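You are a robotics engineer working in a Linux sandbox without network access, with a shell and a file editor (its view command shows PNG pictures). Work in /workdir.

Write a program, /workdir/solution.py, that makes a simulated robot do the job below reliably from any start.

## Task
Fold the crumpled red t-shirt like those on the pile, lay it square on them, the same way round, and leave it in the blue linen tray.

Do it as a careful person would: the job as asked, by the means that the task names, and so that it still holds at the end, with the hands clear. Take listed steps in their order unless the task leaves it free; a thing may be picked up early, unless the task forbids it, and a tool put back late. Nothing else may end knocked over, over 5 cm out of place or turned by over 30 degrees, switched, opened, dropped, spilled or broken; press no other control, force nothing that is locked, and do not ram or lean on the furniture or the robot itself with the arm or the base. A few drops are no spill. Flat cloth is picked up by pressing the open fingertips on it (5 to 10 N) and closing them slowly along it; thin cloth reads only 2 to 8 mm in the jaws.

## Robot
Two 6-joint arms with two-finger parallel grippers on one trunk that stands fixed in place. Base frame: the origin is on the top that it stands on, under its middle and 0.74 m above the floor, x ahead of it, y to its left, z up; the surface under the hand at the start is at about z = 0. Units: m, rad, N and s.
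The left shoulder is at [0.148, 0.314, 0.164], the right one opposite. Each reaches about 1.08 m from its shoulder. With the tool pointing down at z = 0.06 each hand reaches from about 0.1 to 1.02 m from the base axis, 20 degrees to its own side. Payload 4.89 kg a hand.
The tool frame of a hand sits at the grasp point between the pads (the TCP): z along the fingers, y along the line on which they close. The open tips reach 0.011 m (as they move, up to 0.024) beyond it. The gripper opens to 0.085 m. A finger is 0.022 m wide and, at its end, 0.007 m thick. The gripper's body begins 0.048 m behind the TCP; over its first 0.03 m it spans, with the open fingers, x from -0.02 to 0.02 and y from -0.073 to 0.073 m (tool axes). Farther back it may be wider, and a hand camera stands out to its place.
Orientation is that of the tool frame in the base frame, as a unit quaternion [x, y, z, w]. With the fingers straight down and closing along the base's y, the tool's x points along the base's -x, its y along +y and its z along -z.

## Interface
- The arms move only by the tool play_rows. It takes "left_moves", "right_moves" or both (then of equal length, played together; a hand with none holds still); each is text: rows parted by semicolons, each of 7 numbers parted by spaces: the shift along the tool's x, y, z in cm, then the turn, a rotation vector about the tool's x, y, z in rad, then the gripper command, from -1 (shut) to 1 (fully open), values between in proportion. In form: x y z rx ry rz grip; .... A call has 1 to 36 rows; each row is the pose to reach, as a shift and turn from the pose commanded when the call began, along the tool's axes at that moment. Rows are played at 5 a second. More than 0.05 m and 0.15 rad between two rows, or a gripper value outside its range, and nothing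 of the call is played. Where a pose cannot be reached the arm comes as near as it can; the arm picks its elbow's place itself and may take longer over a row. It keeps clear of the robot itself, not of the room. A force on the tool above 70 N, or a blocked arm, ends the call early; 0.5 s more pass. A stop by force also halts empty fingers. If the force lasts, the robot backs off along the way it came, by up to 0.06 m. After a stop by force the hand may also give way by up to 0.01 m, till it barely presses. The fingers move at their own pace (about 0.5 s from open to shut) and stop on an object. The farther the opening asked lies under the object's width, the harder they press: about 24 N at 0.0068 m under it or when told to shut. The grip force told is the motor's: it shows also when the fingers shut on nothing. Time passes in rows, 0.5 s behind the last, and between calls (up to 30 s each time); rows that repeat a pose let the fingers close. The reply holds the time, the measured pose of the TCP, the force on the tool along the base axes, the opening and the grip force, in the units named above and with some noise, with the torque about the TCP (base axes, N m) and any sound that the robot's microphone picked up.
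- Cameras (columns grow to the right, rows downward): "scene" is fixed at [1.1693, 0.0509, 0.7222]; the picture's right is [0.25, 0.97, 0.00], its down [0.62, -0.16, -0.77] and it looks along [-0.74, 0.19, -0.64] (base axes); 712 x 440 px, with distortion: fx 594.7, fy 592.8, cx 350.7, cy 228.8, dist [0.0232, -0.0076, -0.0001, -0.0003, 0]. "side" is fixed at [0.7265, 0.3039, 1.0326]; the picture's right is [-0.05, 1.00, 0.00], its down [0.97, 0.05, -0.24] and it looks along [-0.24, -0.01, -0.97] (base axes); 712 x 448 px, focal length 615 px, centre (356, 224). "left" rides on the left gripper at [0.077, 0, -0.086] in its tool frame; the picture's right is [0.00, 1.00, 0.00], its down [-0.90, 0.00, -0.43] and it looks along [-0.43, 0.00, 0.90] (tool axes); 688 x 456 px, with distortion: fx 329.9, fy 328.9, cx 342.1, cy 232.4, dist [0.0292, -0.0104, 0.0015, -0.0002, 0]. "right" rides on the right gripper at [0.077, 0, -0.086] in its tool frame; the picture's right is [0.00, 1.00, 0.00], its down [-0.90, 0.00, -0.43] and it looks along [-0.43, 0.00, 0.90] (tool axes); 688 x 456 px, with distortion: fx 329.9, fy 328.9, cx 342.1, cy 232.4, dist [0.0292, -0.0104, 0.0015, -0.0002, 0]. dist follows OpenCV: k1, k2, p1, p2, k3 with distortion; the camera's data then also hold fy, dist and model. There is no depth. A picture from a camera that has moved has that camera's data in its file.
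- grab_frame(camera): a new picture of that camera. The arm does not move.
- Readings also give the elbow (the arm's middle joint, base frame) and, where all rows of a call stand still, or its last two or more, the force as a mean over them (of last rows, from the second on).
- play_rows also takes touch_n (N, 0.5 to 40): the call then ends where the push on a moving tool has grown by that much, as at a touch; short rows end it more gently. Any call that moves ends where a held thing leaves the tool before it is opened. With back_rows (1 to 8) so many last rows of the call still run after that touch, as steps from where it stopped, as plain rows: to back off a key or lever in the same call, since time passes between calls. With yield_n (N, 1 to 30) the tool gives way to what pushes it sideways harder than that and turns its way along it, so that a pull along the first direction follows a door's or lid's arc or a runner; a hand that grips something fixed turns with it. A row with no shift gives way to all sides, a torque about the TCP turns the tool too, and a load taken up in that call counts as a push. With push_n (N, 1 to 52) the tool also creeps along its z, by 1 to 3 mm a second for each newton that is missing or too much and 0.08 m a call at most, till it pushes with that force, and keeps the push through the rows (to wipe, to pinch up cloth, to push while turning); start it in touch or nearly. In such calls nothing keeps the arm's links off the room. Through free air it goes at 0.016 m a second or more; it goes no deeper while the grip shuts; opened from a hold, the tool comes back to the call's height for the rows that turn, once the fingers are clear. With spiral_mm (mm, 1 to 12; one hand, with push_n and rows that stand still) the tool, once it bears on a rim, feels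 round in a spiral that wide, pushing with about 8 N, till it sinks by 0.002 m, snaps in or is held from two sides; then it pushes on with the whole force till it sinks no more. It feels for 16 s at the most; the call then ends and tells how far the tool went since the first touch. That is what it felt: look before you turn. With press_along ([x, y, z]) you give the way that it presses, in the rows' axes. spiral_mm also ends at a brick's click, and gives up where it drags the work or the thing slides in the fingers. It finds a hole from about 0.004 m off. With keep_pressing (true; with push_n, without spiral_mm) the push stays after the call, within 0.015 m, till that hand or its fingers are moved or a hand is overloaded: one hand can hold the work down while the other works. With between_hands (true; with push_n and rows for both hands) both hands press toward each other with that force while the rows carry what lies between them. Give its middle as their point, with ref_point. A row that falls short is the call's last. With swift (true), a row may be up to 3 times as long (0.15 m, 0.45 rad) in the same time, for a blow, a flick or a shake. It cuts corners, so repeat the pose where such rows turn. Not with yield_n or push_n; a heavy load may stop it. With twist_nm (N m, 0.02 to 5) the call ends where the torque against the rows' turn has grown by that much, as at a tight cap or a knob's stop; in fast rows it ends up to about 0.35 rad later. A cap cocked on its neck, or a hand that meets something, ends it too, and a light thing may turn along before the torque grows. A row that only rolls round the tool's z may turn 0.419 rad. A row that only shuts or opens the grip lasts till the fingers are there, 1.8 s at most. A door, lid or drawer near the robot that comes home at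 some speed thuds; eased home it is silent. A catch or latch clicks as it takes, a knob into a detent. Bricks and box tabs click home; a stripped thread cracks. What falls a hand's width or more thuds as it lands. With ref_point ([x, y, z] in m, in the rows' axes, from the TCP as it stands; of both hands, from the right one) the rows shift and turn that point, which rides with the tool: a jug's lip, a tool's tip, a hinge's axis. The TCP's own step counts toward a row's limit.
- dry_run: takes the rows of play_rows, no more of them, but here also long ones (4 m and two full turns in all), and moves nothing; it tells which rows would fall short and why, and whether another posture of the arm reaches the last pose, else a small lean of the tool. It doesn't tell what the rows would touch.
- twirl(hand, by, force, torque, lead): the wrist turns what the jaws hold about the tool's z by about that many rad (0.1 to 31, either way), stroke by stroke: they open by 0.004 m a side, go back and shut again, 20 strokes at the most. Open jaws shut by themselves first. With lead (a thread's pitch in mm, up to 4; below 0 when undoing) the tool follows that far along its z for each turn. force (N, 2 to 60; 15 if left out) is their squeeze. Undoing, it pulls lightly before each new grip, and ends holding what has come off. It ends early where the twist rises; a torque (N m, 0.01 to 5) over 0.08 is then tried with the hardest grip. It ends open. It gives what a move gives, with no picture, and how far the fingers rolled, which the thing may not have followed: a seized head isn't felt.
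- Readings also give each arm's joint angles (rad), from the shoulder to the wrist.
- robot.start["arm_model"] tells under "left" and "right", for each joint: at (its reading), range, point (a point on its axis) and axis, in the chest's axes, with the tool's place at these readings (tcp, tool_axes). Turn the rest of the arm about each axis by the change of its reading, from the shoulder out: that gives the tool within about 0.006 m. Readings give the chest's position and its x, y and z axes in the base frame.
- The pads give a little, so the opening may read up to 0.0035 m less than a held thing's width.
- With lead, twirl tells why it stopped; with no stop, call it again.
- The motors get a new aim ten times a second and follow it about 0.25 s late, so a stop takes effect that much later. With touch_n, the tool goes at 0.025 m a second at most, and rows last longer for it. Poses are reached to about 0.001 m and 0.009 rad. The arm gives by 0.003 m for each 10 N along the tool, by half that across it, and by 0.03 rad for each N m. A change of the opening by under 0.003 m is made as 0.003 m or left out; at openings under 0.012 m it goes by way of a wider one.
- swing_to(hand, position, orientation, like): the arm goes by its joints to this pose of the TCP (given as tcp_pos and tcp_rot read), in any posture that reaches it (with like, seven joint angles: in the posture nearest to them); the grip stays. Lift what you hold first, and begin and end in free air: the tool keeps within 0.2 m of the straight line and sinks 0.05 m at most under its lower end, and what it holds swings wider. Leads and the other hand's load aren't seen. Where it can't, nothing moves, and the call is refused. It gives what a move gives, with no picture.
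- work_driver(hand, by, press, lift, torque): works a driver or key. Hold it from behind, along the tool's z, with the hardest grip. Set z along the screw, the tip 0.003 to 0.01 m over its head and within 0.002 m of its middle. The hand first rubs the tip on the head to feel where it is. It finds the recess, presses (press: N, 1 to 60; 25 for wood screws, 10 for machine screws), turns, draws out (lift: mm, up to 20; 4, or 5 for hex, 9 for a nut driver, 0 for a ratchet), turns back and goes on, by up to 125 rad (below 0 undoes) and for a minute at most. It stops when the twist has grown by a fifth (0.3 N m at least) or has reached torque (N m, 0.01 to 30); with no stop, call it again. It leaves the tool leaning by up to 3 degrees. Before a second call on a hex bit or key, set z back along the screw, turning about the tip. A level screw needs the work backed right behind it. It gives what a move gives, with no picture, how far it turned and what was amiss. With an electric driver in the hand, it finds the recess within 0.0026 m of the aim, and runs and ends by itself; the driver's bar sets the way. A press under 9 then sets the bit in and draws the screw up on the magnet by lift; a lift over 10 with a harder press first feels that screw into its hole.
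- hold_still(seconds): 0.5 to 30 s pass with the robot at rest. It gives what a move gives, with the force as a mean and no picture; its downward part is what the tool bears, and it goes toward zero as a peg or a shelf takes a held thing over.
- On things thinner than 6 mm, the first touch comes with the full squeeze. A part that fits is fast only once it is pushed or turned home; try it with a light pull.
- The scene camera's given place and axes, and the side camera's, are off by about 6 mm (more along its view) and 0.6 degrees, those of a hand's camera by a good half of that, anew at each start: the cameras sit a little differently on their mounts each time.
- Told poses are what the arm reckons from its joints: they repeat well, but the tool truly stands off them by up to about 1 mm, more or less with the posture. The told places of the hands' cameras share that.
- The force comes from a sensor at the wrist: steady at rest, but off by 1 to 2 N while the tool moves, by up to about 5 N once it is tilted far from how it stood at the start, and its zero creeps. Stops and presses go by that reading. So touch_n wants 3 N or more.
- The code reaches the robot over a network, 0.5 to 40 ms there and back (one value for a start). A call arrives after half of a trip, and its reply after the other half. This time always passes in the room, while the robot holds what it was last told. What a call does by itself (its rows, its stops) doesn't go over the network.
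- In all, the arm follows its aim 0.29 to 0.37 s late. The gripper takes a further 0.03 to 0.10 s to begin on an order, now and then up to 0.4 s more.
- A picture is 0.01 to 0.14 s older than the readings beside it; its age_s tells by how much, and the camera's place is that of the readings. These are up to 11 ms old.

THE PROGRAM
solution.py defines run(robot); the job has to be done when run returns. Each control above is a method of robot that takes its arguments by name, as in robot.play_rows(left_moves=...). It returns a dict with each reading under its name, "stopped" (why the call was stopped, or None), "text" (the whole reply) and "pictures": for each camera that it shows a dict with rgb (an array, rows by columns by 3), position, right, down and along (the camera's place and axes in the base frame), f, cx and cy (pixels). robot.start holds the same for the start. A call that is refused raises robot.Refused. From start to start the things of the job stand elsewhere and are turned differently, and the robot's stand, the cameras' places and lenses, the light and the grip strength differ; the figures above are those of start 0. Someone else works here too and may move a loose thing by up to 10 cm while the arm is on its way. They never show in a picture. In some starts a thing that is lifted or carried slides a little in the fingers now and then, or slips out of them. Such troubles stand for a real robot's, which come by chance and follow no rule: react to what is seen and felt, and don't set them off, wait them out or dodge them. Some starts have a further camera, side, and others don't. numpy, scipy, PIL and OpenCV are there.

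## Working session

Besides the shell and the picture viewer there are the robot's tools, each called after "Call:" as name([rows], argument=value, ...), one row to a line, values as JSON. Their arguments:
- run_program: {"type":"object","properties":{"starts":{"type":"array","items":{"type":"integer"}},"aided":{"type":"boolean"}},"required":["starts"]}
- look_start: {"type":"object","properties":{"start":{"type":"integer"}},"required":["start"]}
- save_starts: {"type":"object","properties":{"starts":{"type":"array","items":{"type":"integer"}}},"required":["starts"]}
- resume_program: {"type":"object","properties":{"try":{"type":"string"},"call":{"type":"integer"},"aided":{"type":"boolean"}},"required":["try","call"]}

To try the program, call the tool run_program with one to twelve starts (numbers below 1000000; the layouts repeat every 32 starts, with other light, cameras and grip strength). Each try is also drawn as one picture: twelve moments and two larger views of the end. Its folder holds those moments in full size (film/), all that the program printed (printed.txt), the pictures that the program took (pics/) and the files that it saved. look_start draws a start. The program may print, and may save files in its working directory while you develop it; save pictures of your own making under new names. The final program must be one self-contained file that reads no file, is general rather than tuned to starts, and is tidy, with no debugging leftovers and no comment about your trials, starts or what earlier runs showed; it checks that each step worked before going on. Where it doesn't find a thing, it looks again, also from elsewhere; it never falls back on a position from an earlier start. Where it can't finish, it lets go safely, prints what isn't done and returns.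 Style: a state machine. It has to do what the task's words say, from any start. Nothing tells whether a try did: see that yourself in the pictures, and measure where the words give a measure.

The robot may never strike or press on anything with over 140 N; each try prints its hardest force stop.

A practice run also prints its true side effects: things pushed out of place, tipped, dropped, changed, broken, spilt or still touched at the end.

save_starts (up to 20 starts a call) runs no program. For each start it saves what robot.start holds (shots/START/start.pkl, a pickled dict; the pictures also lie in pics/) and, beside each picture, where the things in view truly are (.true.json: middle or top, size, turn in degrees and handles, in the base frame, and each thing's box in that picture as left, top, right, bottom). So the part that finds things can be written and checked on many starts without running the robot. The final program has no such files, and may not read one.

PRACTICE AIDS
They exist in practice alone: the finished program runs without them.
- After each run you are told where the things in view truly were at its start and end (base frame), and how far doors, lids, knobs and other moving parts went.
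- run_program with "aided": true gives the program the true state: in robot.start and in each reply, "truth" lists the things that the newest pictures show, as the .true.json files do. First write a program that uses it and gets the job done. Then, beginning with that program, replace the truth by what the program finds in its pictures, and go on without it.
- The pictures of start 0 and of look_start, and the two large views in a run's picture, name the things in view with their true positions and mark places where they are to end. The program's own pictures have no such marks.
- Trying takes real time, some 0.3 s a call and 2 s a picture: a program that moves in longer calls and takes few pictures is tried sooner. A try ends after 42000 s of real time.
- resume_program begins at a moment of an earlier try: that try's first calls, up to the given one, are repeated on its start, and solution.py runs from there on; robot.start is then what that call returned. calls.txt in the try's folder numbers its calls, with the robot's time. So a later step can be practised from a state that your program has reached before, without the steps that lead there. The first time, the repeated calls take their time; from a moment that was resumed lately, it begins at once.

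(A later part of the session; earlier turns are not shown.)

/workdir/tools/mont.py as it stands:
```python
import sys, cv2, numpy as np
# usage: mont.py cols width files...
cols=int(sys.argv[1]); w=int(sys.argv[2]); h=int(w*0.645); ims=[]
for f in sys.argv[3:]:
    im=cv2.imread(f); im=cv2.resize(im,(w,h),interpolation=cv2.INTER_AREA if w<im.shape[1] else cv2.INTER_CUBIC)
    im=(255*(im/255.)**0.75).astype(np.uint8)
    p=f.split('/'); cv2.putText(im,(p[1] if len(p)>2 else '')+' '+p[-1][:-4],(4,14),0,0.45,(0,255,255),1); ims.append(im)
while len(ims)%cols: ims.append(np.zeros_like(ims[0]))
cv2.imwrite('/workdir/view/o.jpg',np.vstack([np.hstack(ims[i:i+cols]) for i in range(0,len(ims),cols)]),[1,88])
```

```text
      open 0.84 neck [0.317, -0.063, 0.002] corners [[0.786, -0.314, 0.002], [0.79, 0.161, 0.013], [0.269, 0.259, 0.021], [0.267, -0.418, 0.007]] top 0.044

start 13: the program ran to its end; ended at 41 s after 22 calls; force stops 0; side effects: staff tee on the floor; picture: runs/005_start13/film.png
truly, at the start (base frame, m): blue linen tray inside top [0.561, 0.542, 0.004], turned 90.0 degrees; red staff t-shirt middle [0.668, 0.123, 0.039], its own corners (two of the hem, then the upper outer ends) [[0.786, 0.063, 0.002], [0.711, 0.098, 0.002], [0.69, 0.189, 0.001], [0.731, -0.008, 0.001]], the middle of its top edge [0.549, 0.149, 0.002], 14% lying open; folded staff t-shirt middle [0.562, 0.539, 0.033], turned 91.0 degrees; folded staff t-shirt middle [0.554, 0.542, 0.013], turned 90.0 degrees; blue linen tray middle [0.561, 0.542, 0.005], turned 90.0 degrees; burger press plunger middle [0.44, 0.87, 0.302], slid to -0.0 (shut 0.0, open 0.085)
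truly, at the end (base frame, m): blue linen tray inside top [0.561, 0.542, 0.004], turned 90.0 degrees; red staff t-shirt middle [0.836, -0.539, -0.713], its own corners (two of the hem, then the upper outer ends) [[0.986, -0.603, -0.735], [0.764, -0.341, -0.736], [0.737, -0.418, -0.737], [0.899, -0.543, -0.693]], the middle of its top edge [0.636, -0.556, -0.729], 20% lying open; burger press plunger middle [0.44, 0.87, 0.302], slid to -0.0 (shut 0.0, open 0.085); folded staff t-shirt middle [0.562, 0.539, 0.033], turned 91.0 degrees; folded staff t-shirt middle [0.554, 0.542, 0.013], turned 90.0 degrees
truly, parts that move: burger press plunger slides from 0 (shut) to 85 (open) mm: -0 at the start, -0 to -0 on the way, -0 at the end
 look left scene] 1869s
      open 0.09 neck [0.453, -0.073, 0.629] corners [[0.555, -0.117, 0.458], [0.628, -0.044, 0.225], [0.498, 0.081, 0.305], [0.516, -0.036, 0.999]] top 1.013
[9 take] 1910s t=28.1 | l [0.357, 0.384, 0.37] F [-0.6, -1.1, -1.4] g 0.0422 | r [0.5, -0.05, 1.0] F [-1.9, -1.4, -5.8] g 0.0033
      ! left hand out of reach, approached as far as the arm can: row 1 (row 1: the arm would meet the robot's body; short by 0.055 m and 0.122 rad)
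      open 0.09 neck [0.453, -0.074, 0.629] corners [[0.556, -0.117, 0.458], [0.632, -0.044, 0.226], [0.502, 0.077, 0.304], [0.516, -0.036, 0.999]] top 1.013
[10 look left scene] 1915s
      open 0.09 neck [0.454, -0.072, 0.629] corners [[0.556, -0.116, 0.458], [0.633, -0.043, 0.226], [0.504, 0.08, 0.304], [0.516, -0.036, 0.999]] top 1.013
[11 lift] 2002s t=31.2 | l [0.598, 0.26, 0.822] F [-1.0, -1.7, -1.2] g 0.0 | r [0.6, -0.42, 0.82] F [-1.3, -0.3, -4.6] g 0.0026
      open 0.08 neck [0.619, -0.559, 0.452] corners [[0.727, -0.459, 0.256], [0.688, -0.436, 0.023], [0.557, -0.502, 0.102], [0.616, -0.42, 0.805]] top 0.82
[12 look scene left] 2008s
      open 0.09 neck [0.613, -0.555, 0.449] corners [[0.727, -0.454, 0.256], [0.682, -0.43, 0.022], [0.555, -0.495, 0.102], [0.617, -0.42, 0.805]] top 0.82
[13 lay] 2168s t=36.0 | l [0.271, 0.264, 0.034] F [0.0, -0.3, -0.1] g 0.0 | r [0.295, -0.416, 0.046] F [1.4, -0.4, 0.2] g 0.0026
      ! right hand out of reach, approached as far as the arm can: row 20 (row 20: the arm would meet the robot's body; short by 0.024 m and 0.0 rad)
      open 0.22 neck [0.615, -0.497, -0.094] corners [[0.833, -0.427, 0.006], [0.829, -0.351, -0.246], [0.779, -0.435, -0.168], [0.294, -0.416, 0.024]] top 0.047
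[14 release] 2223s t=37.7 | l [0.272, 0.263, 0.154] F [-0.4, 0.1, -0.5] g 0.0419 | r [0.295, -0.416, 0.166] F [0.0, 0.3, -0.4] g 0.0429
      open 0.2 neck [0.636, -0.556, -0.729] corners [[0.986, -0.603, -0.735], [0.764, -0.341, -0.736], [0.737, -0.418, -0.737], [0.899, -0.543, -0.694]] top -0.648
[15 view] 2259s t=40.6 | l [0.351, 0.5, 0.399] F [0.4, -0.4, -0.1] g 0.0848 | r [0.422, -0.101, 0.6] F [0.1, 0.0, 0.0] g 0.0851
      open 0.2 neck [0.636, -0.556, -0.729] corners [[0.986, -0.603, -0.735], [0.764, -0.341, -0.736], [0.737, -0.418, -0.737], [0.899, -0.543, -0.693]] top -0.648
[16 look right scene side] 2263s
      open 0.2 neck [0.636, -0.556, -0.729] corners [[0.986, -0.603, -0.735], [0.764, -0.341, -0.736], [0.737, -0.418, -0.737], [0.899, -0.543, -0.693]] top -0.648

start 17: the program ran to its end; ended at 21 s after 13 calls; force stops 0; side effects: none; picture: runs/005_start17/film.png
truly, at the start (base frame, m): blue linen tray inside top [0.581, 0.539, 0.004], turned 91.0 degrees; red staff t-shirt middle [0.651, 0.098, 0.039], its own corners (two of the hem, then the upper outer ends) [[0.772, 0.043, 0.002], [0.695, 0.075, 0.002], [0.671, 0.165, 0.001], [0.719, -0.03, 0.001]], the middle of its top edge [0.532, 0.119, 0.002], 14% lying open; folded staff t-shirt middle [0.582, 0.535, 0.033], turned 92.0 degrees; folded staff t-shirt middle [0.575, 0.537, 0.013], turned 91.0 degrees; blue linen tray middle [0.581, 0.539, 0.005], turned 91.0 degrees; burger press plunger middle [0.44, 0.87, 0.302], slid to -0.0 (shut 0.0, open 0.085)
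truly, at the end (base frame, m): blue linen tray inside top [0.581, 0.539, 0.004], turned 91.0 degrees; red staff t-shirt middle [0.452, -0.102, 0.022], its own corners (two of the hem, then the upper outer ends) [[0.744, -0.008, 0.002], [0.715, -0.201, 0.012], [0.489, -0.076, 0.032], [0.5, -0.023, 0.001]], the middle of its top edge [0.334, -0.043, 0.008], 25% lying open; burger press plunger middle [0.44, 0.87, 0.302], slid to -0.0 (shut 0.0, open 0.085); folded staff t-shirt middle [0.582, 0.535, 0.033], turned 92.0 degrees
truly, parts that move: burger press plunger slides from 0 (shut) to 85 (open) mm: -0 at the start, -0 to -0 on the way, -0 at the end
open 0.14 neck [0.537, 0.116, 0.001] corners [[0.771, 0.043, 0.002], [0.695, 0.075, 0.002], [0.671, 0.165, 0.001], [0.719, -0.03, 0.001]] top 0.11
[3 pinch] 447s t=6.2 | l [0.35, 0.5, 0.4] F [0.6, -0.4, -0.1] g 0.0853 | r [0.53, 0.15, 0.028] F [-3.3, -1.9, 15.6] g 0.0023
      open 0.14 neck [0.539, 0.123, 0.001] corners [[0.771, 0.043, 0.002], [0.695, 0.075, 0.002], [0.671, 0.166, 0.001], [0.716, -0.03, 0.001]] top 0.11
[4 lift] 718s t=9.5 | l [0.35, 0.5, 0.4] F [0.4, -0.1, 0.3] g 0.0853 | r [0.503, -0.078, 0.843] F [0.0, 1.4, 3.9] g 0.0021
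      open 0.07 neck [0.542, -0.031, 0.735] corners [[0.487, -0.037, 0.274], [0.563, -0.084, 0.31], [0.555, -0.007, 0.614], [0.5, -0.021, 0.48]] top 0.857
[5 view] 855s t=11.6 | l [0.501, 0.256, 0.632] F [0.3, -0.6, -1.4] g 0.0853 | r [0.503, -0.078, 0.843] F [0.6, 1.3, 3.9] g 0.0021
      open 0.08 neck [0.542, -0.034, 0.734] corners [[0.493, -0.078, 0.271], [0.565, -0.121, 0.31], [0.555, -0.013, 0.612], [0.502, -0.041, 0.478]] top 0.857
[6 look left] 861s
      open 0.08 neck [0.542, -0.034, 0.735] corners [[0.493, -0.077, 0.271], [0.565, -0.12, 0.31], [0.555, -0.013, 0.612], [0.502, -0.04, 0.478]] top 0.857
[7 clear] 1012s t=13.7 | l [0.4, 0.498, 0.399] F [0.5, -0.3, 0.7] g 0.0853 | r [0.503, -0.078, 0.843] F [0.2, 1.6, 3.8] g 0.0021
      open 0.07 neck [0.543, -0.033, 0.735] corners [[0.497, -0.068, 0.271], [0.567, -0.112, 0.31], [0.556, -0.013, 0.612], [0.504, -0.037, 0.478]] top 0.857
[8 lay] 1298s t=17.8 | l [0.399, 0.498, 0.399] F [0.5, -0.4, 0.7] g 0.0853 | r [0.2, -0.084, 0.035] F [0.7, 1.3, -0.4] g 0.0021
      open 0.25 neck [0.332, -0.042, 0.007] corners [[0.744, -0.008, 0.002], [0.716, -0.2, 0.012], [0.487, -0.074, 0.036], [0.5, -0.023, 0.001]] top 0.064
[9 release] 1398s t=19.4 | l [0.399, 0.498, 0.399] F [0.6, -0.3, 0.5] g 0.0853 | r [0.2, -0.084, 0.156] F [-0.1, 0.5, 0.5] g 0.042
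      open 0.25 neck [0.334, -0.043, 0.008] corners [[0.744, -0.008, 0.002], [0.715, -0.201, 0.012], [0.489, -0.076, 0.032], [0.5, -0.023, 0.001]] top 0.061
[10 view] 1405s t=21.1 | l [0.35, 0.5, 0.399] F [0.8, 0.2, 0.5] g 0.0853 | r [0.422, -0.097, 0.598] F [0.0, -0.2, -0.7] g 0.0853
      open 0.25 neck [0.334, -0.043, 0.008] corners [[0.744, -0.008, 0.002], [0.715, -0.201, 0.012], [0.489, -0.076, 0.032], [0.5, -0.023, 0.001]] top 0.061
[11 look right scene side] 1410s
      open 0.25 neck [0.334, -0.043, 0.008] corners [[0.744, -0.008, 0.002], [0.715, -0.201, 0.012], [0.489, -0.076, 0.032], [0.5, -0.023, 0.001]] top 0.061

start 18: the program ran to its end; ended at 25 s after 13 calls; force stops 0; side effects: staff tee on the floor; picture: runs/005_start18/film.png
truly, at the start (base frame, m): blue linen tray inside top [0.564, 0.537, 0.004], turned 90.0 degrees; red staff t-shirt middle [0.618, 0.13, 0.039], its own corners (two of the hem, then the upper outer ends) [[0.729, 0.057, 0.002], [0.658, 0.1, 0.002], [0.647, 0.193, 0.001], [0.666, -0.007, 0.001]], the middle of its top edge [0.503, 0.168, 0.002], 14% lying open; folded staff t-shirt middle [0.566, 0.534, 0.033], turned 91.0 degrees; folded staff t-shirt middle [0.557, 0.538, 0.013], turned 89.0 degrees; blue linen tray middle [0.564, 0.537, 0.005], turned 90.0 degrees; burger press plunger middle [0.44, 0.87, 0.302], slid to -0.0 (shut 0.0, open 0.085)
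truly, at the end (base frame, m): blue linen tray inside top [0.564, 0.537, 0.004], turned 90.0 degrees; red staff t-shirt middle [0.888, -0.079, -0.713], its own corners (two of the hem, then the upper outer ends) [[0.935, -0.031, -0.739], [0.883, -0.153, -0.738], [0.909, 0.007, -0.733], [0.836, 0.061, -0.716]], the middle of its top edge [1.028, -0.082, -0.738], 16% lying open; burger press plunger middle [0.44, 0.87, 0.302], slid to -0.0 (shut 0.0, open 0.085); folded staff t-shirt middle [0.566, 0.534, 0.033], turned 91.0 degrees; folded staff t-shirt middle [0.557, 0.538, 0.013], turned 89.0 degrees
truly, parts that move: burger press plunger slides from 0 (shut) to 85 (open) mm: -0 at the start, -0 to -0 on the way, -0 at the end
3, 0.027] F [1.3, 0.6, 5.5] g 0.0013
      open 0.14 neck [0.505, 0.161, 0.001] corners [[0.729, 0.057, 0.002], [0.658, 0.1, 0.002], [0.647, 0.193, 0.001], [0.666, -0.007, 0.001]] top 0.112
[4 lift] 980s t=13.6 | l [0.35, 0.5, 0.4] F [-0.1, 0.0, -0.1] g 0.0853 | r [0.502, -0.076, 0.848] F [0.0, -0.6, 0.0] g 0.0013
      open 0.07 neck [0.524, -0.03, 0.795] corners [[0.546, 0.036, 0.163], [0.588, -0.067, 0.124], [0.476, -0.019, 0.416], [0.519, 0.024, 0.54]] top 0.846
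[5 view] 1075s t=15.6 | l [0.5, 0.256, 0.633] F [1.3, 1.6, -1.1] g 0.0853 | r [0.502, -0.076, 0.848] F [0.1, -0.8, -0.2] g 0.0013
      open 0.07 neck [0.534, -0.034, 0.792] corners [[0.56, -0.03, 0.156], [0.519, -0.125, 0.123], [0.485, -0.026, 0.414], [0.549, 0.002, 0.536]] top 0.846
[6 look left] 1079s
      open 0.07 neck [0.533, -0.034, 0.792] corners [[0.56, -0.03, 0.156], [0.519, -0.125, 0.123], [0.484, -0.026, 0.414], [0.548, 0.001, 0.536]] top 0.846
[7 clear] 1149s t=17.8 | l [0.399, 0.498, 0.398] F [0.0, -0.3, -0.4] g 0.0853 | r [0.502, -0.076, 0.848] F [0.1, -0.3, 0.0] g 0.0013
      open 0.07 neck [0.537, -0.035, 0.793] corners [[0.582, -0.028, 0.158], [0.523, -0.112, 0.122], [0.502, -0.014, 0.414], [0.566, 0.0, 0.538]] top 0.847
[8 lay] 1275s t=20.4 STOP stopped in row 10 (right hand): the held thing left the tool; the commanded pose is now th | l [0.399, 0.498, 0.398] F [-0.1, 0.1, 0.1] g 0.0853 | r [0.587, -0.08, 0.388] F [0.4, 0.1, 0.8] g 0.0
      open 0.16 neck [1.028, -0.082, -0.738] corners [[0.935, -0.031, -0.739], [0.883, -0.153, -0.738], [0.909, 0.007, -0.733], [0.837, 0.061, -0.718]] top -0.652
   stopped: stopped in row 10 (right hand): the held thing left the tool; the commanded pose is now the measured one
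[9 release] 1350s t=22.9 | l [0.399, 0.498, 0.398] F [0.0, 0.0, -0.1] g 0.0853 | r [0.587, -0.082, 0.509] F [0.1, 0.3, 0.7] g 0.0424
      open 0.16 neck [1.028, -0.082, -0.738] corners [[0.935, -0.031, -0.739], [0.883, -0.153, -0.738], [0.909, 0.007, -0.733], [0.836, 0.061, -0.716]] top -0.65
[10 view] 1358s t=24.9 | l [0.35, 0.499, 0.4] F [0.2, -0.1, -0.2] g 0.0853 | r [0.421, -0.1, 0.6] F [0.9, 0.0, 0.4] g 0.0853
      open 0.16 neck [1.028, -0.082, -0.738] corners [[0.935, -0.031, -0.739], [0.883, -0.153, -0.738], [0.909, 0.007, -0.733], [0.836, 0.061, -0.716]] top -0.65
[11 look right scene side] 1361s
      open 0.16 neck [1.028, -0.082, -0.738] corners [[0.935, -0.031, -0.739], [0.883, -0.153, -0.738], [0.909, 0.007, -0.733], [0.836, 0.061, -0.716]] top -0.65

start 25: the program ran to its end; ended at 27 s after 13 calls; force stops 0; side effects: none; picture: runs/005_start25/film.png
truly, at the start (base frame, m): blue linen tray inside top [0.595, 0.546, 0.004], turned 90.0 degrees; red staff t-shirt middle [0.58, 0.138, 0.039], its own corners (two of the hem, then the upper outer ends) [[0.685, 0.057, 0.002], [0.618, 0.105, 0.002], [0.614, 0.199, 0.001], [0.618, -0.002, 0.001]], the middle of its top edge [0.469, 0.186, 0.002], 14% lying open; burger press plunger middle [0.44, 0.87, 0.302], slid to -0.0 (shut 0.0, open 0.085); folded staff t-shirt middle [0.596, 0.543, 0.033], turned 90.0 degrees; folded staff t-shirt middle [0.588, 0.547, 0.013], turned 89.0 degrees; blue linen tray middle [0.595, 0.546, 0.005], turned 90.0 degrees
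truly, at the end (base frame, m): blue linen tray inside top [0.595, 0.546, 0.004], turned 90.0 degrees; red staff t-shirt middle [0.519, -0.108, 0.02], its own corners (two of the hem, then the upper outer ends) [[0.327, -0.149, 0.014], [0.282, -0.268, 0.005], [0.625, -0.08, 0.001], [0.461, -0.147, 0.026]], the middle of its top edge [0.65, -0.04, 0.015], 31% lying open; burger press plunger middle [0.44, 0.87, 0.302], slid to -0.0 (shut 0.0, open 0.085); folded staff t-shirt middle [0.596, 0.543, 0.033], turned 90.0 degrees
truly, parts that move: burger press plunger slides from 0 (shut) to 85 (open) mm: -0 at the start, -0 to -0 on the way, -0 at the end
 [0.471, 0.183, 0.001] corners [[0.685, 0.057, 0.002], [0.618, 0.106, 0.002], [0.615, 0.199, 0.001], [0.615, -0.002, 0.001]] top 0.11
[3 pinch] 1052s t=11.0 | l [0.35, 0.5, 0.4] F [0.3, 0.1, -0.1] g 0.0852 | r [0.474, 0.217, 0.029] F [-0.8, -1.2, 19.1] g 0.008
      open 0.15 neck [0.471, 0.184, 0.001] corners [[0.685, 0.057, 0.002], [0.617, 0.106, 0.002], [0.615, 0.2, 0.001], [0.614, -0.002, 0.001]] top 0.11
[4 lift] 1269s t=14.5 | l [0.35, 0.5, 0.399] F [0.1, -0.3, -0.1] g 0.0852 | r [0.514, -0.081, 0.839] F [0.6, -0.4, -2.6] g 0.0016
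      open 0.08 neck [0.569, 0.002, 0.695] corners [[0.567, -0.097, 0.228], [0.427, -0.05, 0.264], [0.63, -0.076, 0.531], [0.505, -0.074, 0.459]] top 0.837
[5 view] 1351s t=16.6 | l [0.499, 0.257, 0.633] F [2.4, -4.0, -0.9] g 0.0852 | r [0.514, -0.081, 0.839] F [0.8, -0.3, -2.5] g 0.0016
      open 0.08 neck [0.559, -0.004, 0.687] corners [[0.599, -0.117, 0.232], [0.452, -0.124, 0.259], [0.632, -0.062, 0.531], [0.515, -0.099, 0.459]] top 0.836
[6 look left] 1356s
      open 0.08 neck [0.559, -0.004, 0.687] corners [[0.599, -0.117, 0.232], [0.453, -0.123, 0.258], [0.633, -0.062, 0.531], [0.515, -0.1, 0.459]] top 0.837
[7 clear] 1428s t=18.7 | l [0.4, 0.499, 0.4] F [-0.1, -0.3, 0.1] g 0.0852 | r [0.514, -0.081, 0.839] F [1.4, -0.1, -3.7] g 0.0016
      open 0.08 neck [0.551, -0.001, 0.688] corners [[0.604, -0.096, 0.231], [0.462, -0.134, 0.257], [0.629, -0.047, 0.531], [0.519, -0.098, 0.459]] top 0.837
[8 lay] 1589s t=22.6 | l [0.399, 0.499, 0.4] F [0.1, 0.1, 0.1] g 0.0852 | r [0.801, -0.079, 0.037] F [-0.8, -0.4, 0.2] g 0.0016
      open 0.31 neck [0.65, -0.041, 0.015] corners [[0.327, -0.149, 0.014], [0.282, -0.268, 0.005], [0.626, -0.08, 0.001], [0.462, -0.147, 0.026]] top 0.078
[9 release] 1667s t=25.1 | l [0.399, 0.499, 0.4] F [0.4, 0.1, 0.1] g 0.0852 | r [0.802, -0.079, 0.156] F [-0.2, -0.4, -0.6] g 0.042
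      open 0.31 neck [0.65, -0.04, 0.015] corners [[0.327, -0.149, 0.014], [0.282, -0.268, 0.005], [0.625, -0.08, 0.001], [0.461, -0.147, 0.026]] top 0.078
[10 view] 1674s t=26.9 | l [0.35, 0.5, 0.4] F [-0.1, 0.0, 0.2] g 0.0852 | r [0.42, -0.098, 0.6] F [-0.2, -0.4, 0.4] g 0.0848
      open 0.31 neck [0.65, -0.04, 0.015] corners [[0.327, -0.149, 0.014], [0.282, -0.268, 0.005], [0.625, -0.08, 0.001], [0.461, -0.147, 0.026]] top 0.078
[11 look right scene side] 1679s
      open 0.31 neck [0.65, -0.04, 0.015] corners [[0.327, -0.149, 0.014], [0.282, -0.268, 0.005], [0.625, -0.08, 0.001], [0.461, -0.147, 0.026]] top 0.078

start 26: the program ran to its end; ended at 26 s after 13 calls; force stops 0; side effects: none; picture: runs/005_start26/film.png
truly, at the start (base frame, m): blue linen tray inside top [0.627, 0.531, 0.004], turned 94.0 degrees; red staff t-shirt middle [0.675, 0.138, 0.039], its own corners (two of the hem, then the upper outer ends) [[0.806, 0.114, 0.002], [0.724, 0.126, 0.002], [0.678, 0.207, 0.001], [0.773, 0.03, 0.001]], the middle of its top edge [0.555, 0.129, 0.002], 14% lying open; folded staff t-shirt middle [0.629, 0.528, 0.033], turned 95.0 degrees; folded staff t-shirt middle [0.622, 0.527, 0.013], turned 94.0 degrees; blue linen tray middle [0.627, 0.531, 0.005], turned 94.0 degrees; burger press plunger middle [0.49, 0.87, 0.302], slid to -0.0 (shut 0.0, open 0.085)
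truly, at the end (base frame, m): blue linen tray inside top [0.627, 0.531, 0.004], turned 94.0 degrees; red staff t-shirt middle [0.675, 0.137, 0.037], its own corners (two of the hem, then the upper outer ends) [[0.806, 0.114, 0.002], [0.724, 0.126, 0.002], [0.678, 0.207, 0.001], [0.773, 0.03, 0.001]], the middle of its top edge [0.559, 0.121, 0.002], 14% lying open; burger press plunger middle [0.49, 0.87, 0.302], slid to -0.0 (shut 0.0, open 0.085)
truly, parts that move: burger press plunger slides from 0 (shut) to 85 (open) mm: -0 at the start, -0 to -0 on the way, -0 at the end
099, 0.029] F [-0.7, -0.5, 6.6] g 0.0301
      open 0.14 neck [0.559, 0.132, 0.001] corners [[0.806, 0.114, 0.002], [0.724, 0.126, 0.002], [0.678, 0.207, 0.001], [0.773, 0.03, 0.001]] top 0.112
[3 pinch] 780s t=10.7 | l [0.35, 0.5, 0.4] F [0.7, 0.2, -0.2] g 0.0851 | r [0.55, 0.1, 0.028] F [-0.2, 1.2, 8.9] g 0.0
      open 0.14 neck [0.559, 0.122, 0.001] corners [[0.806, 0.114, 0.002], [0.724, 0.126, 0.002], [0.678, 0.208, 0.001], [0.773, 0.03, 0.001]] top 0.111
[4 lift] 949s t=14.1 | l [0.35, 0.5, 0.4] F [0.5, 0.4, -0.1] g 0.0851 | r [0.505, -0.077, 0.847] F [-2.0, 0.4, -1.6] g 0.0
      open 0.14 neck [0.559, 0.121, 0.002] corners [[0.806, 0.114, 0.002], [0.724, 0.126, 0.002], [0.678, 0.207, 0.001], [0.773, 0.03, 0.001]] top 0.111
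[5 view] 960s t=16.1 | l [0.5, 0.256, 0.633] F [1.9, -1.9, 1.0] g 0.0851 | r [0.505, -0.077, 0.847] F [-2.1, 0.3, -1.3] g 0.0
      open 0.14 neck [0.559, 0.121, 0.002] corners [[0.806, 0.114, 0.002], [0.724, 0.126, 0.002], [0.678, 0.207, 0.001], [0.773, 0.03, 0.001]] top 0.111
[6 look left] 965s
      open 0.14 neck [0.559, 0.121, 0.002] corners [[0.806, 0.114, 0.002], [0.724, 0.126, 0.002], [0.678, 0.207, 0.001], [0.773, 0.03, 0.001]] top 0.111
[7 clear] 976s t=18.2 | l [0.4, 0.498, 0.399] F [0.2, 0.3, -0.1] g 0.0851 | r [0.505, -0.077, 0.847] F [-1.9, 0.1, -1.3] g 0.0
      open 0.14 neck [0.559, 0.121, 0.002] corners [[0.806, 0.114, 0.002], [0.724, 0.126, 0.002], [0.678, 0.207, 0.001], [0.773, 0.03, 0.001]] top 0.111
[8 lay] 999s t=22.1 | l [0.4, 0.498, 0.399] F [0.6, 0.6, 0.5] g 0.0851 | r [0.797, -0.079, 0.034] F [-0.2, 0.2, -0.1] g 0.0
      open 0.14 neck [0.559, 0.121, 0.002] corners [[0.806, 0.114, 0.002], [0.724, 0.126, 0.002], [0.678, 0.207, 0.001], [0.773, 0.03, 0.001]] top 0.111
[9 release] 1008s t=23.8 | l [0.4, 0.498, 0.399] F [0.1, 0.0, 0.4] g 0.0851 | r [0.798, -0.078, 0.155] F [0.3, 0.2, -0.3] g 0.0427
      open 0.14 neck [0.559, 0.121, 0.002] corners [[0.806, 0.114, 0.002], [0.724, 0.126, 0.002], [0.678, 0.207, 0.001], [0.773, 0.03, 0.001]] top 0.111
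[10 view] 1017s t=25.7 | l [0.35, 0.501, 0.4] F [0.5, -0.1, 0.2] g 0.0851 | r [0.418, -0.1, 0.598] F [0.2, 0.1, -0.6] g 0.0851
      open 0.14 neck [0.559, 0.121, 0.002] corners [[0.806, 0.114, 0.002], [0.724, 0.126, 0.002], [0.678, 0.207, 0.001], [0.773, 0.03, 0.001]] top 0.111
[11 look right scene side] 1021s
      open 0.14 neck [0.559, 0.121, 0.002] corners [[0.806, 0.114, 0.002], [0.724, 0.126, 0.002], [0.678, 0.207, 0.001], [0.773, 0.03, 0.001]] top 0.111

start 0: the program ran to its end; ended at 39 s after 19 calls; force stops 0; side effects: none; picture: runs/005_start0/film.png
truly, at the start (base frame, m): blue linen tray inside top [0.546, 0.483, 0.004], turned 86.0 degrees; red staff t-shirt middle [0.56, 0.015, 0.039], its own corners (two of the hem, then the upper outer ends) [[0.689, -0.015, 0.002], [0.608, 0.001, 0.002], [0.565, 0.084, 0.001], [0.653, -0.097, 0.001]], the middle of its top edge [0.439, 0.011, 0.002], 14% lying open; burger press plunger middle [0.44, 0.82, 0.302], slid to -0.0 (shut 0.0, open 0.085); folded staff t-shirt middle [0.548, 0.479, 0.033], turned 87.0 degrees; folded staff t-shirt middle [0.54, 0.488, 0.013], turned 85.0 degrees; blue linen tray middle [0.546, 0.483, 0.005], turned 86.0 degrees; salad spinner lid middle [0.155, 0.855, 0.255], turned to -0.0 degrees (shut 0.0, open 105.0); salad spinner basket middle [0.15, 0.855, 0.169], turned to -0.0 degrees (shut 0.0, open 360.0)
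truly, at the end (base frame, m): blue linen tray inside top [0.546, 0.483, 0.004], turned 86.0 degrees; red staff t-shirt middle [0.54, -0.082, 0.004], its own corners (two of the hem, then the upper outer ends) [[0.282, -0.332, 0.023], [0.315, -0.008, 0.006], [0.701, 0.175, 0.02], [0.722, -0.386, 0.01]], the middle of its top edge [0.829, -0.041, -0.019], 83% lying open; burger press plunger middle [0.44, 0.82, 0.302], slid to -0.0 (shut 0.0, open 0.085); folded staff t-shirt middle [0.548, 0.479, 0.033], turned 87.0 degrees; salad spinner lid middle [0.155, 0.855, 0.255], turned to -0.0 degrees (shut 0.0, open 105.0); folded staff t-shirt middle [0.54, 0.488, 0.013], turned 85.0 degrees; blue linen tray middle [0.546, 0.483, 0.005], turned 86.0 degrees
truly, parts that move: burger press plunger slides from 0 (shut) to 85 (open) mm: -0 at the start, -0 to -0 on the way, -0 at the end; salad spinner lid turns from 0 (shut) to 105 (open) degrees: -0 at the start, -0 to -0 on the way, -0 at the end; salad spinner basket turns from 0 (shut) to 360 (open) degrees: -0 at the start, -0 to -0 on the way, -0 at the end
-0.053, 0.002], [0.482, 0.265, 0.005], [0.543, -0.023, 0.001]] top 0.095
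[6 look scene side left] 1231s
      open 0.31 neck [0.501, 0.177, 0.002] corners [[0.51, -0.448, 0.076], [0.565, -0.053, 0.002], [0.482, 0.265, 0.005], [0.543, -0.023, 0.001]] top 0.095
[7 down] 1392s t=22.4 | l [0.565, -0.054, 0.026] F [-0.2, 0.8, 5.3] g 0.043 | r [0.504, -0.448, 0.099] F [0.0, 0.0, 0.5] g 0.0046
      open 0.31 neck [0.501, 0.177, 0.002] corners [[0.51, -0.447, 0.076], [0.563, -0.056, 0.001], [0.482, 0.265, 0.005], [0.541, -0.024, 0.001]] top 0.095
[8 pinch] 1635s t=26.0 | l [0.566, -0.054, 0.028] F [-0.4, -0.9, 11.8] g 0.0046 | r [0.504, -0.448, 0.1] F [0.1, -0.1, 0.4] g 0.0046
      open 0.31 neck [0.501, 0.177, 0.002] corners [[0.51, -0.447, 0.076], [0.563, -0.054, 0.001], [0.482, 0.265, 0.005], [0.541, -0.029, 0.001]] top 0.095
[9 lift] 1762s t=29.0 | l [0.601, 0.15, 0.816] F [-0.8, -12.5, 0.2] g 0.0038 | r [0.599, -0.314, 0.82] F [-3.4, 8.7, 0.1] g 0.0049
      open 0.09 neck [0.602, -0.043, 0.172] corners [[0.621, -0.313, 0.81], [0.638, 0.144, 0.8], [0.594, 0.18, 0.278], [0.628, -0.31, 0.273]] top 0.82
[10 look scene left] 1770s
      open 0.09 neck [0.596, -0.043, 0.172] corners [[0.621, -0.313, 0.81], [0.638, 0.144, 0.8], [0.582, 0.176, 0.278], [0.615, -0.304, 0.272]] top 0.82
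[11 lay] 1935s t=33.9 | l [0.27, 0.159, 0.036] F [0.5, -11.7, 1.4] g 0.0038 | r [0.277, -0.323, 0.041] F [0.3, 11.1, 0.0] g 0.0056
      ! right hand out of reach, approached as far as the arm can: row 20 (row 20: the arm would meet the robot's body; short by 0.009 m and 0.0 rad)
      open 0.86 neck [0.826, -0.048, -0.025] corners [[0.284, -0.322, 0.018], [0.281, 0.151, 0.006], [0.722, 0.171, 0.021], [0.721, -0.382, 0.01]] top 0.036
[12 release] 1996s t=35.6 | l [0.27, 0.16, 0.156] F [0.0, 0.5, 0.1] g 0.042 | r [0.277, -0.325, 0.16] F [-0.2, -0.5, 0.2] g 0.0427
      open 0.83 neck [0.829, -0.041, -0.019] corners [[0.282, -0.332, 0.023], [0.315, -0.008, 0.006], [0.701, 0.175, 0.02], [0.722, -0.386, 0.01]] top 0.036
[13 view] 2028s t=38.7 | l [0.351, 0.498, 0.401] F [0.1, -0.3, 0.3] g 0.0847 | r [0.421, -0.099, 0.6] F [0.1, -0.6, 0.3] g 0.0851
      open 0.83 neck [0.829, -0.041, -0.019] corners [[0.282, -0.332, 0.023], [0.315, -0.008, 0.006], [0.701, 0.175, 0.02], [0.722, -0.386, 0.01]] top 0.036
[14 look right scene side] 2032s
      open 0.83 neck [0.829, -0.041, -0.019] corners [[0.282, -0.332, 0.023], [0.315, -0.008, 0.006], [0.701, 0.175, 0.02], [0.722, -0.386, 0.01]] top 0.036

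start 2: the program ran to its end; ended at 33 s after 19 calls; force stops 0; side effects: none; picture: runs/005_start2/film.png
truly, at the start (base frame, m): blue linen tray inside top [0.555, 0.489, 0.004], turned 92.0 degrees; red staff t-shirt middle [0.632, 0.009, 0.039], its own corners (two of the hem, then the upper outer ends) [[0.76, -0.025, 0.002], [0.68, -0.007, 0.002], [0.64, 0.078, 0.001], [0.721, -0.106, 0.001]], the middle of its top edge [0.511, 0.009, 0.002], 14% lying open; folded staff t-shirt middle [0.556, 0.485, 0.033], turned 93.0 degrees; folded staff t-shirt middle [0.55, 0.487, 0.013], turned 91.0 degrees; blue linen tray middle [0.555, 0.489, 0.005], turned 92.0 degrees; burger press plunger middle [0.49, 0.82, 0.302], slid to -0.0 (shut 0.0, open 0.085)
truly, at the end (base frame, m): blue linen tray inside top [0.555, 0.489, 0.004], turned 92.0 degrees; red staff t-shirt middle [0.369, -0.074, 0.008], its own corners (two of the hem, then the upper outer ends) [[0.29, -0.469, 0.015], [0.352, -0.044, 0.014], [0.255, 0.295, 0.019], [0.671, -0.217, 0.002]], the middle of its top edge [0.546, 0.131, 0.002], 62% lying open; burger press plunger middle [0.49, 0.82, 0.302], slid to -0.0 (shut 0.0, open 0.085); salad spinner lid middle [0.205, 0.855, 0.255], turned to -0.0 degrees (shut 0.0, open 105.0); folded staff t-shirt middle [0.556, 0.485, 0.033], turned 93.0 degrees; folded staff t-shirt middle [0.55, 0.487, 0.013], turned 91.0 degrees; blue linen tray middle [0.555, 0.489, 0.005], turned 92.0 degrees; salad spinner crank middle [0.2, 0.909, 0.306], turned to -0.0 degrees (shut 0.0, open 360.0)
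truly, parts that move: burger press plunger slides from 0 (shut) to 85 (open) mm: -0 at the start, -0 to -0 on the way, -0 at the end; salad spinner lid turns from 0 (shut) to 105 (open) degrees: -0 at the start, -0 to -0 on the way, -0 at the end; salad spinner crank turns from 0 (shut) to 360 (open) degrees: -0 at the start, -0 to -0 on the way, -0 at the end; salad spinner basket turns from 0 (shut) to 360 (open) degrees: -0 at the start, -0 to -0 on the way, -0 at the end
.033], [0.496, 0.208, 0.009], [0.551, -0.022, 0.001]] top 0.098
[6 look scene side left] 994s
      open 0.31 neck [0.539, 0.149, 0.017] corners [[0.508, -0.45, 0.076], [0.551, -0.045, 0.033], [0.496, 0.208, 0.009], [0.551, -0.022, 0.001]] top 0.098
[7 down] 1184s t=17.9 | l [0.496, 0.208, 0.025] F [0.0, 0.5, 0.8] g 0.0424 | r [0.502, -0.451, 0.101] F [-0.2, -0.7, -0.2] g 0.0036
      open 0.31 neck [0.539, 0.149, 0.016] corners [[0.508, -0.45, 0.076], [0.551, -0.045, 0.032], [0.495, 0.211, 0.009], [0.551, -0.022, 0.001]] top 0.098
[8 pinch] 1356s t=20.4 | l [0.497, 0.208, 0.026] F [1.1, 0.3, 4.8] g 0.0028 | r [0.502, -0.451, 0.101] F [-0.2, -0.5, -0.1] g 0.0036
      open 0.31 neck [0.539, 0.149, 0.015] corners [[0.508, -0.45, 0.076], [0.551, -0.045, 0.032], [0.493, 0.208, 0.01], [0.551, -0.023, 0.001]] top 0.098
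[9 lift] 1497s t=23.3 | l [0.604, 0.297, 0.817] F [-2.6, -1.2, 0.3] g 0.0028 | r [0.598, -0.457, 0.819] F [-0.1, 1.4, 1.8] g 0.0036
      open 0.16 neck [0.601, 0.124, 0.466] corners [[0.621, -0.456, 0.809], [0.655, -0.04, 0.671], [0.614, 0.298, 0.804], [0.613, -0.222, 0.342]] top 0.823
[10 look scene left] 1504s
      open 0.16 neck [0.598, 0.123, 0.466] corners [[0.621, -0.457, 0.808], [0.654, -0.04, 0.677], [0.615, 0.298, 0.804], [0.607, -0.222, 0.342]] top 0.822
[11 lay] 1706s t=28.0 | l [0.271, 0.302, 0.038] F [1.0, -1.2, -0.6] g 0.0028 | r [0.289, -0.461, 0.045] F [0.7, 1.0, 0.2] g 0.0036
      ! right hand out of reach, approached as far as the arm can: row 20 (row 20: the arm would meet the robot's body; short by 0.022 m and 0.0 rad)
      open 0.62 neck [0.545, 0.131, 0.002] corners [[0.295, -0.46, 0.021], [0.353, -0.04, 0.014], [0.267, 0.302, 0.021], [0.671, -0.217, 0.002]] top 0.042
[12 release] 1769s t=29.8 | l [0.271, 0.302, 0.157] F [-0.3, 0.2, -0.3] g 0.0428 | r [0.29, -0.461, 0.166] F [0.4, 0.4, -0.2] g 0.0424
      open 0.62 neck [0.546, 0.131, 0.002] corners [[0.29, -0.469, 0.015], [0.352, -0.044, 0.014], [0.255, 0.295, 0.019], [0.671, -0.217, 0.002]] top 0.039
[13 view] 1781s t=32.9 | l [0.352, 0.498, 0.4] F [0.0, 0.3, -0.3] g 0.0852 | r [0.419, -0.101, 0.601] F [0.4, -0.5, -0.1] g 0.0852
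      open 0.62 neck [0.546, 0.131, 0.002] corners [[0.29, -0.469, 0.015], [0.352, -0.044, 0.014], [0.255, 0.295, 0.019], [0.671, -0.217, 0.002]] top 0.039
[14 look right scene side] 1785s
      open 0.62 neck [0.546, 0.131, 0.002] corners [[0.29, -0.469, 0.015], [0.352, -0.044, 0.014], [0.255, 0.295, 0.019], [0.671, -0.217, 0.002]] top 0.039

start 7: the program ran to its end; ended at 25 s after 13 calls; force stops 0; side effects: none; picture: runs/005_start7/film.png
truly, at the start (base frame, m): blue linen tray inside top [0.55, 0.488, 0.004], turned 88.0 degrees; red staff t-shirt middle [0.637, 0.125, 0.039], its own corners (two of the hem, then the upper outer ends) [[0.757, 0.069, 0.002], [0.681, 0.102, 0.002], [0.657, 0.192, 0.001], [0.704, -0.003, 0.001]], the middle of its top edge [0.518, 0.147, 0.002], 14% lying open; folded staff t-shirt middle [0.552, 0.485, 0.033], turned 89.0 degrees; folded staff t-shirt middle [0.544, 0.491, 0.013], turned 87.0 degrees; blue linen tray middle [0.55, 0.488, 0.005], turned 88.0 degrees; burger press plunger middle [0.44, 0.82, 0.302], slid to -0.0 (shut 0.0, open 0.085)
truly, at the end (base frame, m): blue linen tray inside top [0.55, 0.488, 0.004], turned 88.0 degrees; red staff t-shirt middle [0.635, 0.126, 0.037], its own corners (two of the hem, then the upper outer ends) [[0.757, 0.069, 0.002], [0.681, 0.102, 0.002], [0.657, 0.192, 0.001], [0.704, -0.004, 0.001]], the middle of its top edge [0.522, 0.139, 0.002], 14% lying open; burger press plunger middle [0.44, 0.82, 0.302], slid to -0.0 (shut 0.0, open 0.085); folded staff t-shirt middle [0.552, 0.485, 0.033], turned 89.0 degrees; salad spinner lid middle [0.155, 0.855, 0.255], turned to -0.0 degrees (shut 0.0, open 105.0); folded staff t-shirt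 middle [0.544, 0.491, 0.013], turned 87.0 degrees; blue linen tray middle [0.55, 0.488, 0.005], turned 88.0 degrees
truly, parts that move: burger press plunger slides from 0 (shut) to 85 (open) mm: -0 at the start, -0 to -0 on the way, -0 at the end; salad spinner lid turns from 0 (shut) to 105 (open) degrees: -0 at the start, -0 to -0 on the way, -0 at the end
[0.35, 0.5, 0.4] F [-0.2, -0.3, 0.2] g 0.0852 | r [0.511, 0.15, 0.029] F [-0.4, 2.9, 14.3] g 0.0071
      open 0.14 neck [0.524, 0.14, 0.001] corners [[0.757, 0.069, 0.002], [0.681, 0.102, 0.002], [0.657, 0.192, 0.001], [0.704, -0.004, 0.001]] top 0.11
[4 lift] 1060s t=11.9 STOP stopped in row 4 (right hand): the held thing left the tool; the commanded pose is now the | l [0.35, 0.5, 0.4] F [-0.1, -0.4, 0.1] g 0.0852 | r [0.512, 0.137, 0.319] F [-0.6, -0.2, -0.3] g 0.0
      open 0.14 neck [0.522, 0.139, 0.002] corners [[0.757, 0.069, 0.002], [0.681, 0.102, 0.002], [0.657, 0.192, 0.001], [0.704, -0.004, 0.001]] top 0.11
   stopped: stopped in row 4 (right hand): the held thing left the tool; the commanded pose is now the measured one
[5 view] 1106s t=14.1 | l [0.5, 0.256, 0.633] F [1.3, -3.1, 2.4] g 0.0852 | r [0.512, 0.137, 0.319] F [-0.3, -0.5, -0.2] g 0.0
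      open 0.14 neck [0.522, 0.139, 0.002] corners [[0.757, 0.069, 0.002], [0.681, 0.102, 0.002], [0.657, 0.192, 0.001], [0.704, -0.004, 0.001]] top 0.11
[6 look left] 1109s
      open 0.14 neck [0.522, 0.139, 0.002] corners [[0.757, 0.069, 0.002], [0.681, 0.102, 0.002], [0.657, 0.192, 0.001], [0.704, -0.004, 0.001]] top 0.11
[7 clear] 1118s t=16.2 | l [0.4, 0.5, 0.4] F [0.2, 0.0, 0.6] g 0.0852 | r [0.512, 0.137, 0.319] F [-0.3, -0.3, -0.5] g 0.0
      open 0.14 neck [0.522, 0.139, 0.002] corners [[0.757, 0.069, 0.002], [0.681, 0.102, 0.002], [0.657, 0.192, 0.001], [0.704, -0.004, 0.001]] top 0.11
[8 lay] 1140s t=20.8 | l [0.4, 0.5, 0.4] F [0.3, -0.1, 0.5] g 0.0852 | r [0.8, -0.079, 0.035] F [-0.7, -0.1, -0.4] g 0.0
      open 0.14 neck [0.522, 0.139, 0.002] corners [[0.757, 0.069, 0.002], [0.681, 0.102, 0.002], [0.657, 0.192, 0.001], [0.704, -0.004, 0.001]] top 0.11
[9 release] 1147s t=22.5 | l [0.4, 0.5, 0.4] F [0.2, -0.3, 0.3] g 0.0852 | r [0.8, -0.08, 0.155] F [-0.6, -0.1, -0.1] g 0.0423
      open 0.14 neck [0.522, 0.139, 0.002] corners [[0.757, 0.069, 0.002], [0.681, 0.102, 0.002], [0.657, 0.192, 0.001], [0.704, -0.004, 0.001]] top 0.11
[10 view] 1158s t=25.2 | l [0.35, 0.5, 0.4] F [0.2, -0.2, 0.1] g 0.0852 | r [0.42, -0.099, 0.599] F [-0.9, -0.6, 0.1] g 0.0852
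      open 0.14 neck [0.522, 0.139, 0.002] corners [[0.757, 0.069, 0.002], [0.681, 0.102, 0.002], [0.657, 0.192, 0.001], [0.704, -0.004, 0.001]] top 0.11
[11 look right scene side] 1162s
      open 0.14 neck [0.522, 0.139, 0.002] corners [[0.757, 0.069, 0.002], [0.681, 0.102, 0.002], [0.657, 0.192, 0.001], [0.704, -0.004, 0.001]] top 0.11

start 12: the program ran to its end; ended at 28 s after 15 calls; force stops 0; side effects: none; picture: runs/005_start12/film.png
truly, at the start (base frame, m): blue linen tray inside top [0.58, 0.483, 0.004], turned 90.0 degrees; red staff t-shirt middle [0.684, 0.105, 0.039], its own corners (two of the hem, then the upper outer ends) [[0.773, 0.007, 0.002], [0.716, 0.066, 0.002], [0.728, 0.159, 0.001], [0.697, -0.04, 0.001]], the middle of its top edge [0.582, 0.171, 0.002], 14% lying open; folded staff t-shirt middle [0.581, 0.479, 0.033], turned 91.0 degrees; burger press plunger middle [0.49, 0.82, 0.302], slid to -0.0 (shut 0.0, open 0.085); folded staff t-shirt middle [0.572, 0.483, 0.013], turned 89.0 degrees; blue linen tray middle [0.58, 0.483, 0.005], turned 90.0 degrees
truly, at the end (base frame, m): blue linen tray inside top [0.58, 0.483, 0.004], turned 90.0 degrees; red staff t-shirt middle [0.678, 0.11, 0.035], its own corners (two of the hem, then the upper outer ends) [[0.77, 0.009, 0.002], [0.712, 0.069, 0.002], [0.729, 0.16, 0.001], [0.689, -0.037, 0.001]], the middle of its top edge [0.577, 0.165, 0.002], 15% lying open; burger press plunger middle [0.49, 0.82, 0.302], slid to -0.0 (shut 0.0, open 0.085); salad spinner lid middle [0.205, 0.855, 0.255], turned to -0.0 degrees (shut 0.0, open 105.0); folded staff t-shirt middle [0.581, 0.479, 0.033], turned 91.0 degrees
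truly, parts that move: burger press plunger slides from 0 (shut) to 85 (open) mm: -0 at the start, -0 to -0 on the way, -0 at the end; salad spinner lid turns from 0 (shut) to 105 (open) degrees: -0 at the start, -0 to -0 on the way, -0 at the end; salad spinner basket turns from 0 (shut) to 360 (open) degrees: -0 at the start, -0 to -0 on the way, -0 at the end
28, 0.159, 0.001], [0.697, -0.04, 0.001]] top 0.112
[2 down] 116s t=4.1 | l [0.589, 0.198, 0.031] F [0.9, -1.3, 14.2] g 0.0353 | r [0.56, 0.15, 0.029] F [0.8, -0.9, 5.8] g 0.0349
      open 0.14 neck [0.584, 0.17, 0.001] corners [[0.773, 0.007, 0.002], [0.716, 0.066, 0.002], [0.728, 0.159, 0.001], [0.697, -0.04, 0.001]] top 0.109
[3 look left right scene] 129s
      open 0.14 neck [0.584, 0.17, 0.001] corners [[0.773, 0.007, 0.002], [0.716, 0.066, 0.002], [0.728, 0.159, 0.001], [0.697, -0.04, 0.001]] top 0.109
[4 pinch] 1450s t=16.0 | l [0.591, 0.202, 0.03] F [-3.4, 3.7, 24.3] g 0.0023 | r [0.56, 0.149, 0.029] F [3.5, -0.7, 9.1] g 0.0
      open 0.15 neck [0.579, 0.176, 0.001] corners [[0.77, 0.009, 0.002], [0.712, 0.069, 0.002], [0.729, 0.16, 0.001], [0.688, -0.037, 0.001]] top 0.107
[5 lift] 1535s t=17.5 STOP stopped in row 4 (left hand): the held thing left the tool; the commanded pose is now the  | l [0.569, 0.107, 0.252] F [0.5, -0.1, 0.0] g 0.0004 | r [0.555, -0.035, 0.255] F [1.5, -0.2, -0.5] g 0.0
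      open 0.15 neck [0.577, 0.165, 0.002] corners [[0.77, 0.009, 0.002], [0.712, 0.069, 0.002], [0.729, 0.16, 0.001], [0.689, -0.037, 0.001]] top 0.107
   stopped: stopped in row 4 (left hand): the held thing left the tool; the commanded pose is now the measured one
[6 look scene left] 1541s
      open 0.15 neck [0.577, 0.165, 0.002] corners [[0.77, 0.009, 0.002], [0.712, 0.069, 0.002], [0.729, 0.16, 0.001], [0.689, -0.037, 0.001]] top 0.107
[7 lay] 1604s t=24.0 | l [0.27, 0.031, 0.034] F [-0.9, 0.0, -0.9] g 0.0004 | r [0.27, -0.19, 0.035] F [0.8, -0.3, 0.1] g 0.0
      open 0.15 neck [0.577, 0.165, 0.002] corners [[0.77, 0.009, 0.002], [0.712, 0.069, 0.002], [0.729, 0.16, 0.001], [0.689, -0.037, 0.001]] top 0.107
[8 release] 1613s t=25.8 | l [0.27, 0.031, 0.155] F [-0.7, 0.2, -0.2] g 0.0424 | r [0.271, -0.19, 0.155] F [0.2, -0.9, -0.5] g 0.0433
      open 0.15 neck [0.577, 0.165, 0.002] corners [[0.77, 0.009, 0.002], [0.712, 0.069, 0.002], [0.729, 0.16, 0.001], [0.689, -0.037, 0.001]] top 0.107
[9 view] 1620s t=27.6 | l [0.35, 0.499, 0.4] F [0.2, 0.4, 0.1] g 0.0853 | r [0.42, -0.098, 0.599] F [-0.5, -0.1, -0.3] g 0.0848
      open 0.15 neck [0.577, 0.165, 0.002] corners [[0.77, 0.009, 0.002], [0.712, 0.069, 0.002], [0.729, 0.16, 0.001], [0.689, -0.037, 0.001]] top 0.107
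[10 look right scene side] 1623s
      open 0.15 neck [0.577, 0.165, 0.002] corners [[0.77, 0.009, 0.002], [0.712, 0.069, 0.002], [0.729, 0.16, 0.001], [0.689, -0.037, 0.001]] top 0.107
```

```bash
cd /workdir; cat > tools/lastpic.sh <<'E'
#!/bin/bash
ls $1/pics/*_$2.png | tail -n ${3:-1}
E
chmod +x tools/lastpic.sh; R=runs/005_start; python3 tools/mont.py 3 620 $(for s in 1 3 8 0 2 17; do tools/lastpic.sh $R$s right; done); for s in 1 8 0; do grep '^\[' $R$s/printed.txt | cut -c1-170 | head -6; done
```

```text
[1 clear] 5s t=1.5 | l [0.35, 0.5, 0.399] F [-0.1, -0.1, -0.2] g 0.0851 | r [0.473, 0.036, 0.285] F [-0.2, 0.2, 0.1] g 0.0851
[2 down] 92s t=3.5 | l [0.35, 0.5, 0.399] F [0.2, -0.3, 0.0] g 0.0851 | r [0.649, -0.074, 0.028] F [-0.9, -0.6, 7.7] g 0.0436
[3 pinch] 1239s t=15.8 | l [0.35, 0.5, 0.4] F [0.0, 0.0, 0.1] g 0.0851 | r [0.649, -0.075, 0.028] F [1.1, -3.2, 15.4] g 0.0036
[4 lift] 1398s t=18.8 | l [0.35, 0.5, 0.399] F [0.1, 0.0, 0.1] g 0.0851 | r [0.505, -0.002, 0.895] F [1.2, -2.1, 0.7] g 0.0036
[5 lay] 1612s t=23.8 | l [0.35, 0.5, 0.399] F [0.1, -0.3, -0.1] g 0.0851 | r [0.501, -0.419, 0.1] F [-0.5, -0.2, -0.1] g 0.0036
[6 look scene side left] 1624s
[1 clear] 4s t=1.0 | l [0.35, 0.5, 0.399] F [-0.6, 0.1, 0.2] g 0.0852 | r [0.473, 0.038, 0.291] F [0.0, 0.1, 0.1] g 0.0852
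[2 down] 91s t=3.1 | l [0.35, 0.5, 0.4] F [0.0, -0.1, 0.1] g 0.0852 | r [0.656, 0.015, 0.029] F [0.1, 0.5, 9.8] g 0.0436
[3 pinch] 1365s t=15.3 | l [0.35, 0.5, 0.4] F [0.5, 0.2, 0.2] g 0.0852 | r [0.656, 0.013, 0.029] F [0.1, -3.2, 16.6] g 0.0028
[4 lift] 1503s t=18.1 | l [0.35, 0.5, 0.4] F [-0.1, 0.4, 0.1] g 0.0852 | r [0.508, 0.005, 0.894] F [0.0, -1.0, -0.7] g 0.0028
[5 hang] 1545s t=19.2 | l [0.35, 0.5, 0.4] F [-0.2, 0.0, 0.1] g 0.0852 | r [0.499, -0.05, 0.998] F [0.2, -0.8, -1.4] g 0.0028
[6 look scene] 1586s
[1 clear] 4s t=1.0 | l [0.35, 0.5, 0.4] F [0.3, 0.4, -0.1] g 0.0851 | r [0.473, 0.038, 0.24] F [0.0, 0.1, 0.1] g 0.0851
[2 down] 71s t=3.1 | l [0.35, 0.5, 0.4] F [0.4, 0.6, 0.1] g 0.0851 | r [0.689, -0.015, 0.025] F [-0.5, -0.3, 0.6] g 0.0423
[3 pinch] 641s t=10.8 | l [0.35, 0.5, 0.4] F [0.5, 0.4, 0.2] g 0.0851 | r [0.689, -0.015, 0.026] F [-0.4, -1.0, 2.8] g 0.0049
[4 lift] 859s t=13.9 | l [0.35, 0.5, 0.4] F [0.9, 0.5, 0.1] g 0.0851 | r [0.501, -0.0, 0.899] F [-4.7, 2.0, 1.3] g 0.0046
[5 lay] 1215s t=19.2 | l [0.35, 0.5, 0.399] F [-0.3, 0.1, 0.2] g 0.0851 | r [0.504, -0.449, 0.099] F [-0.1, 0.3, 0.3] g 0.0046
[6 look scene side left] 1231s
```

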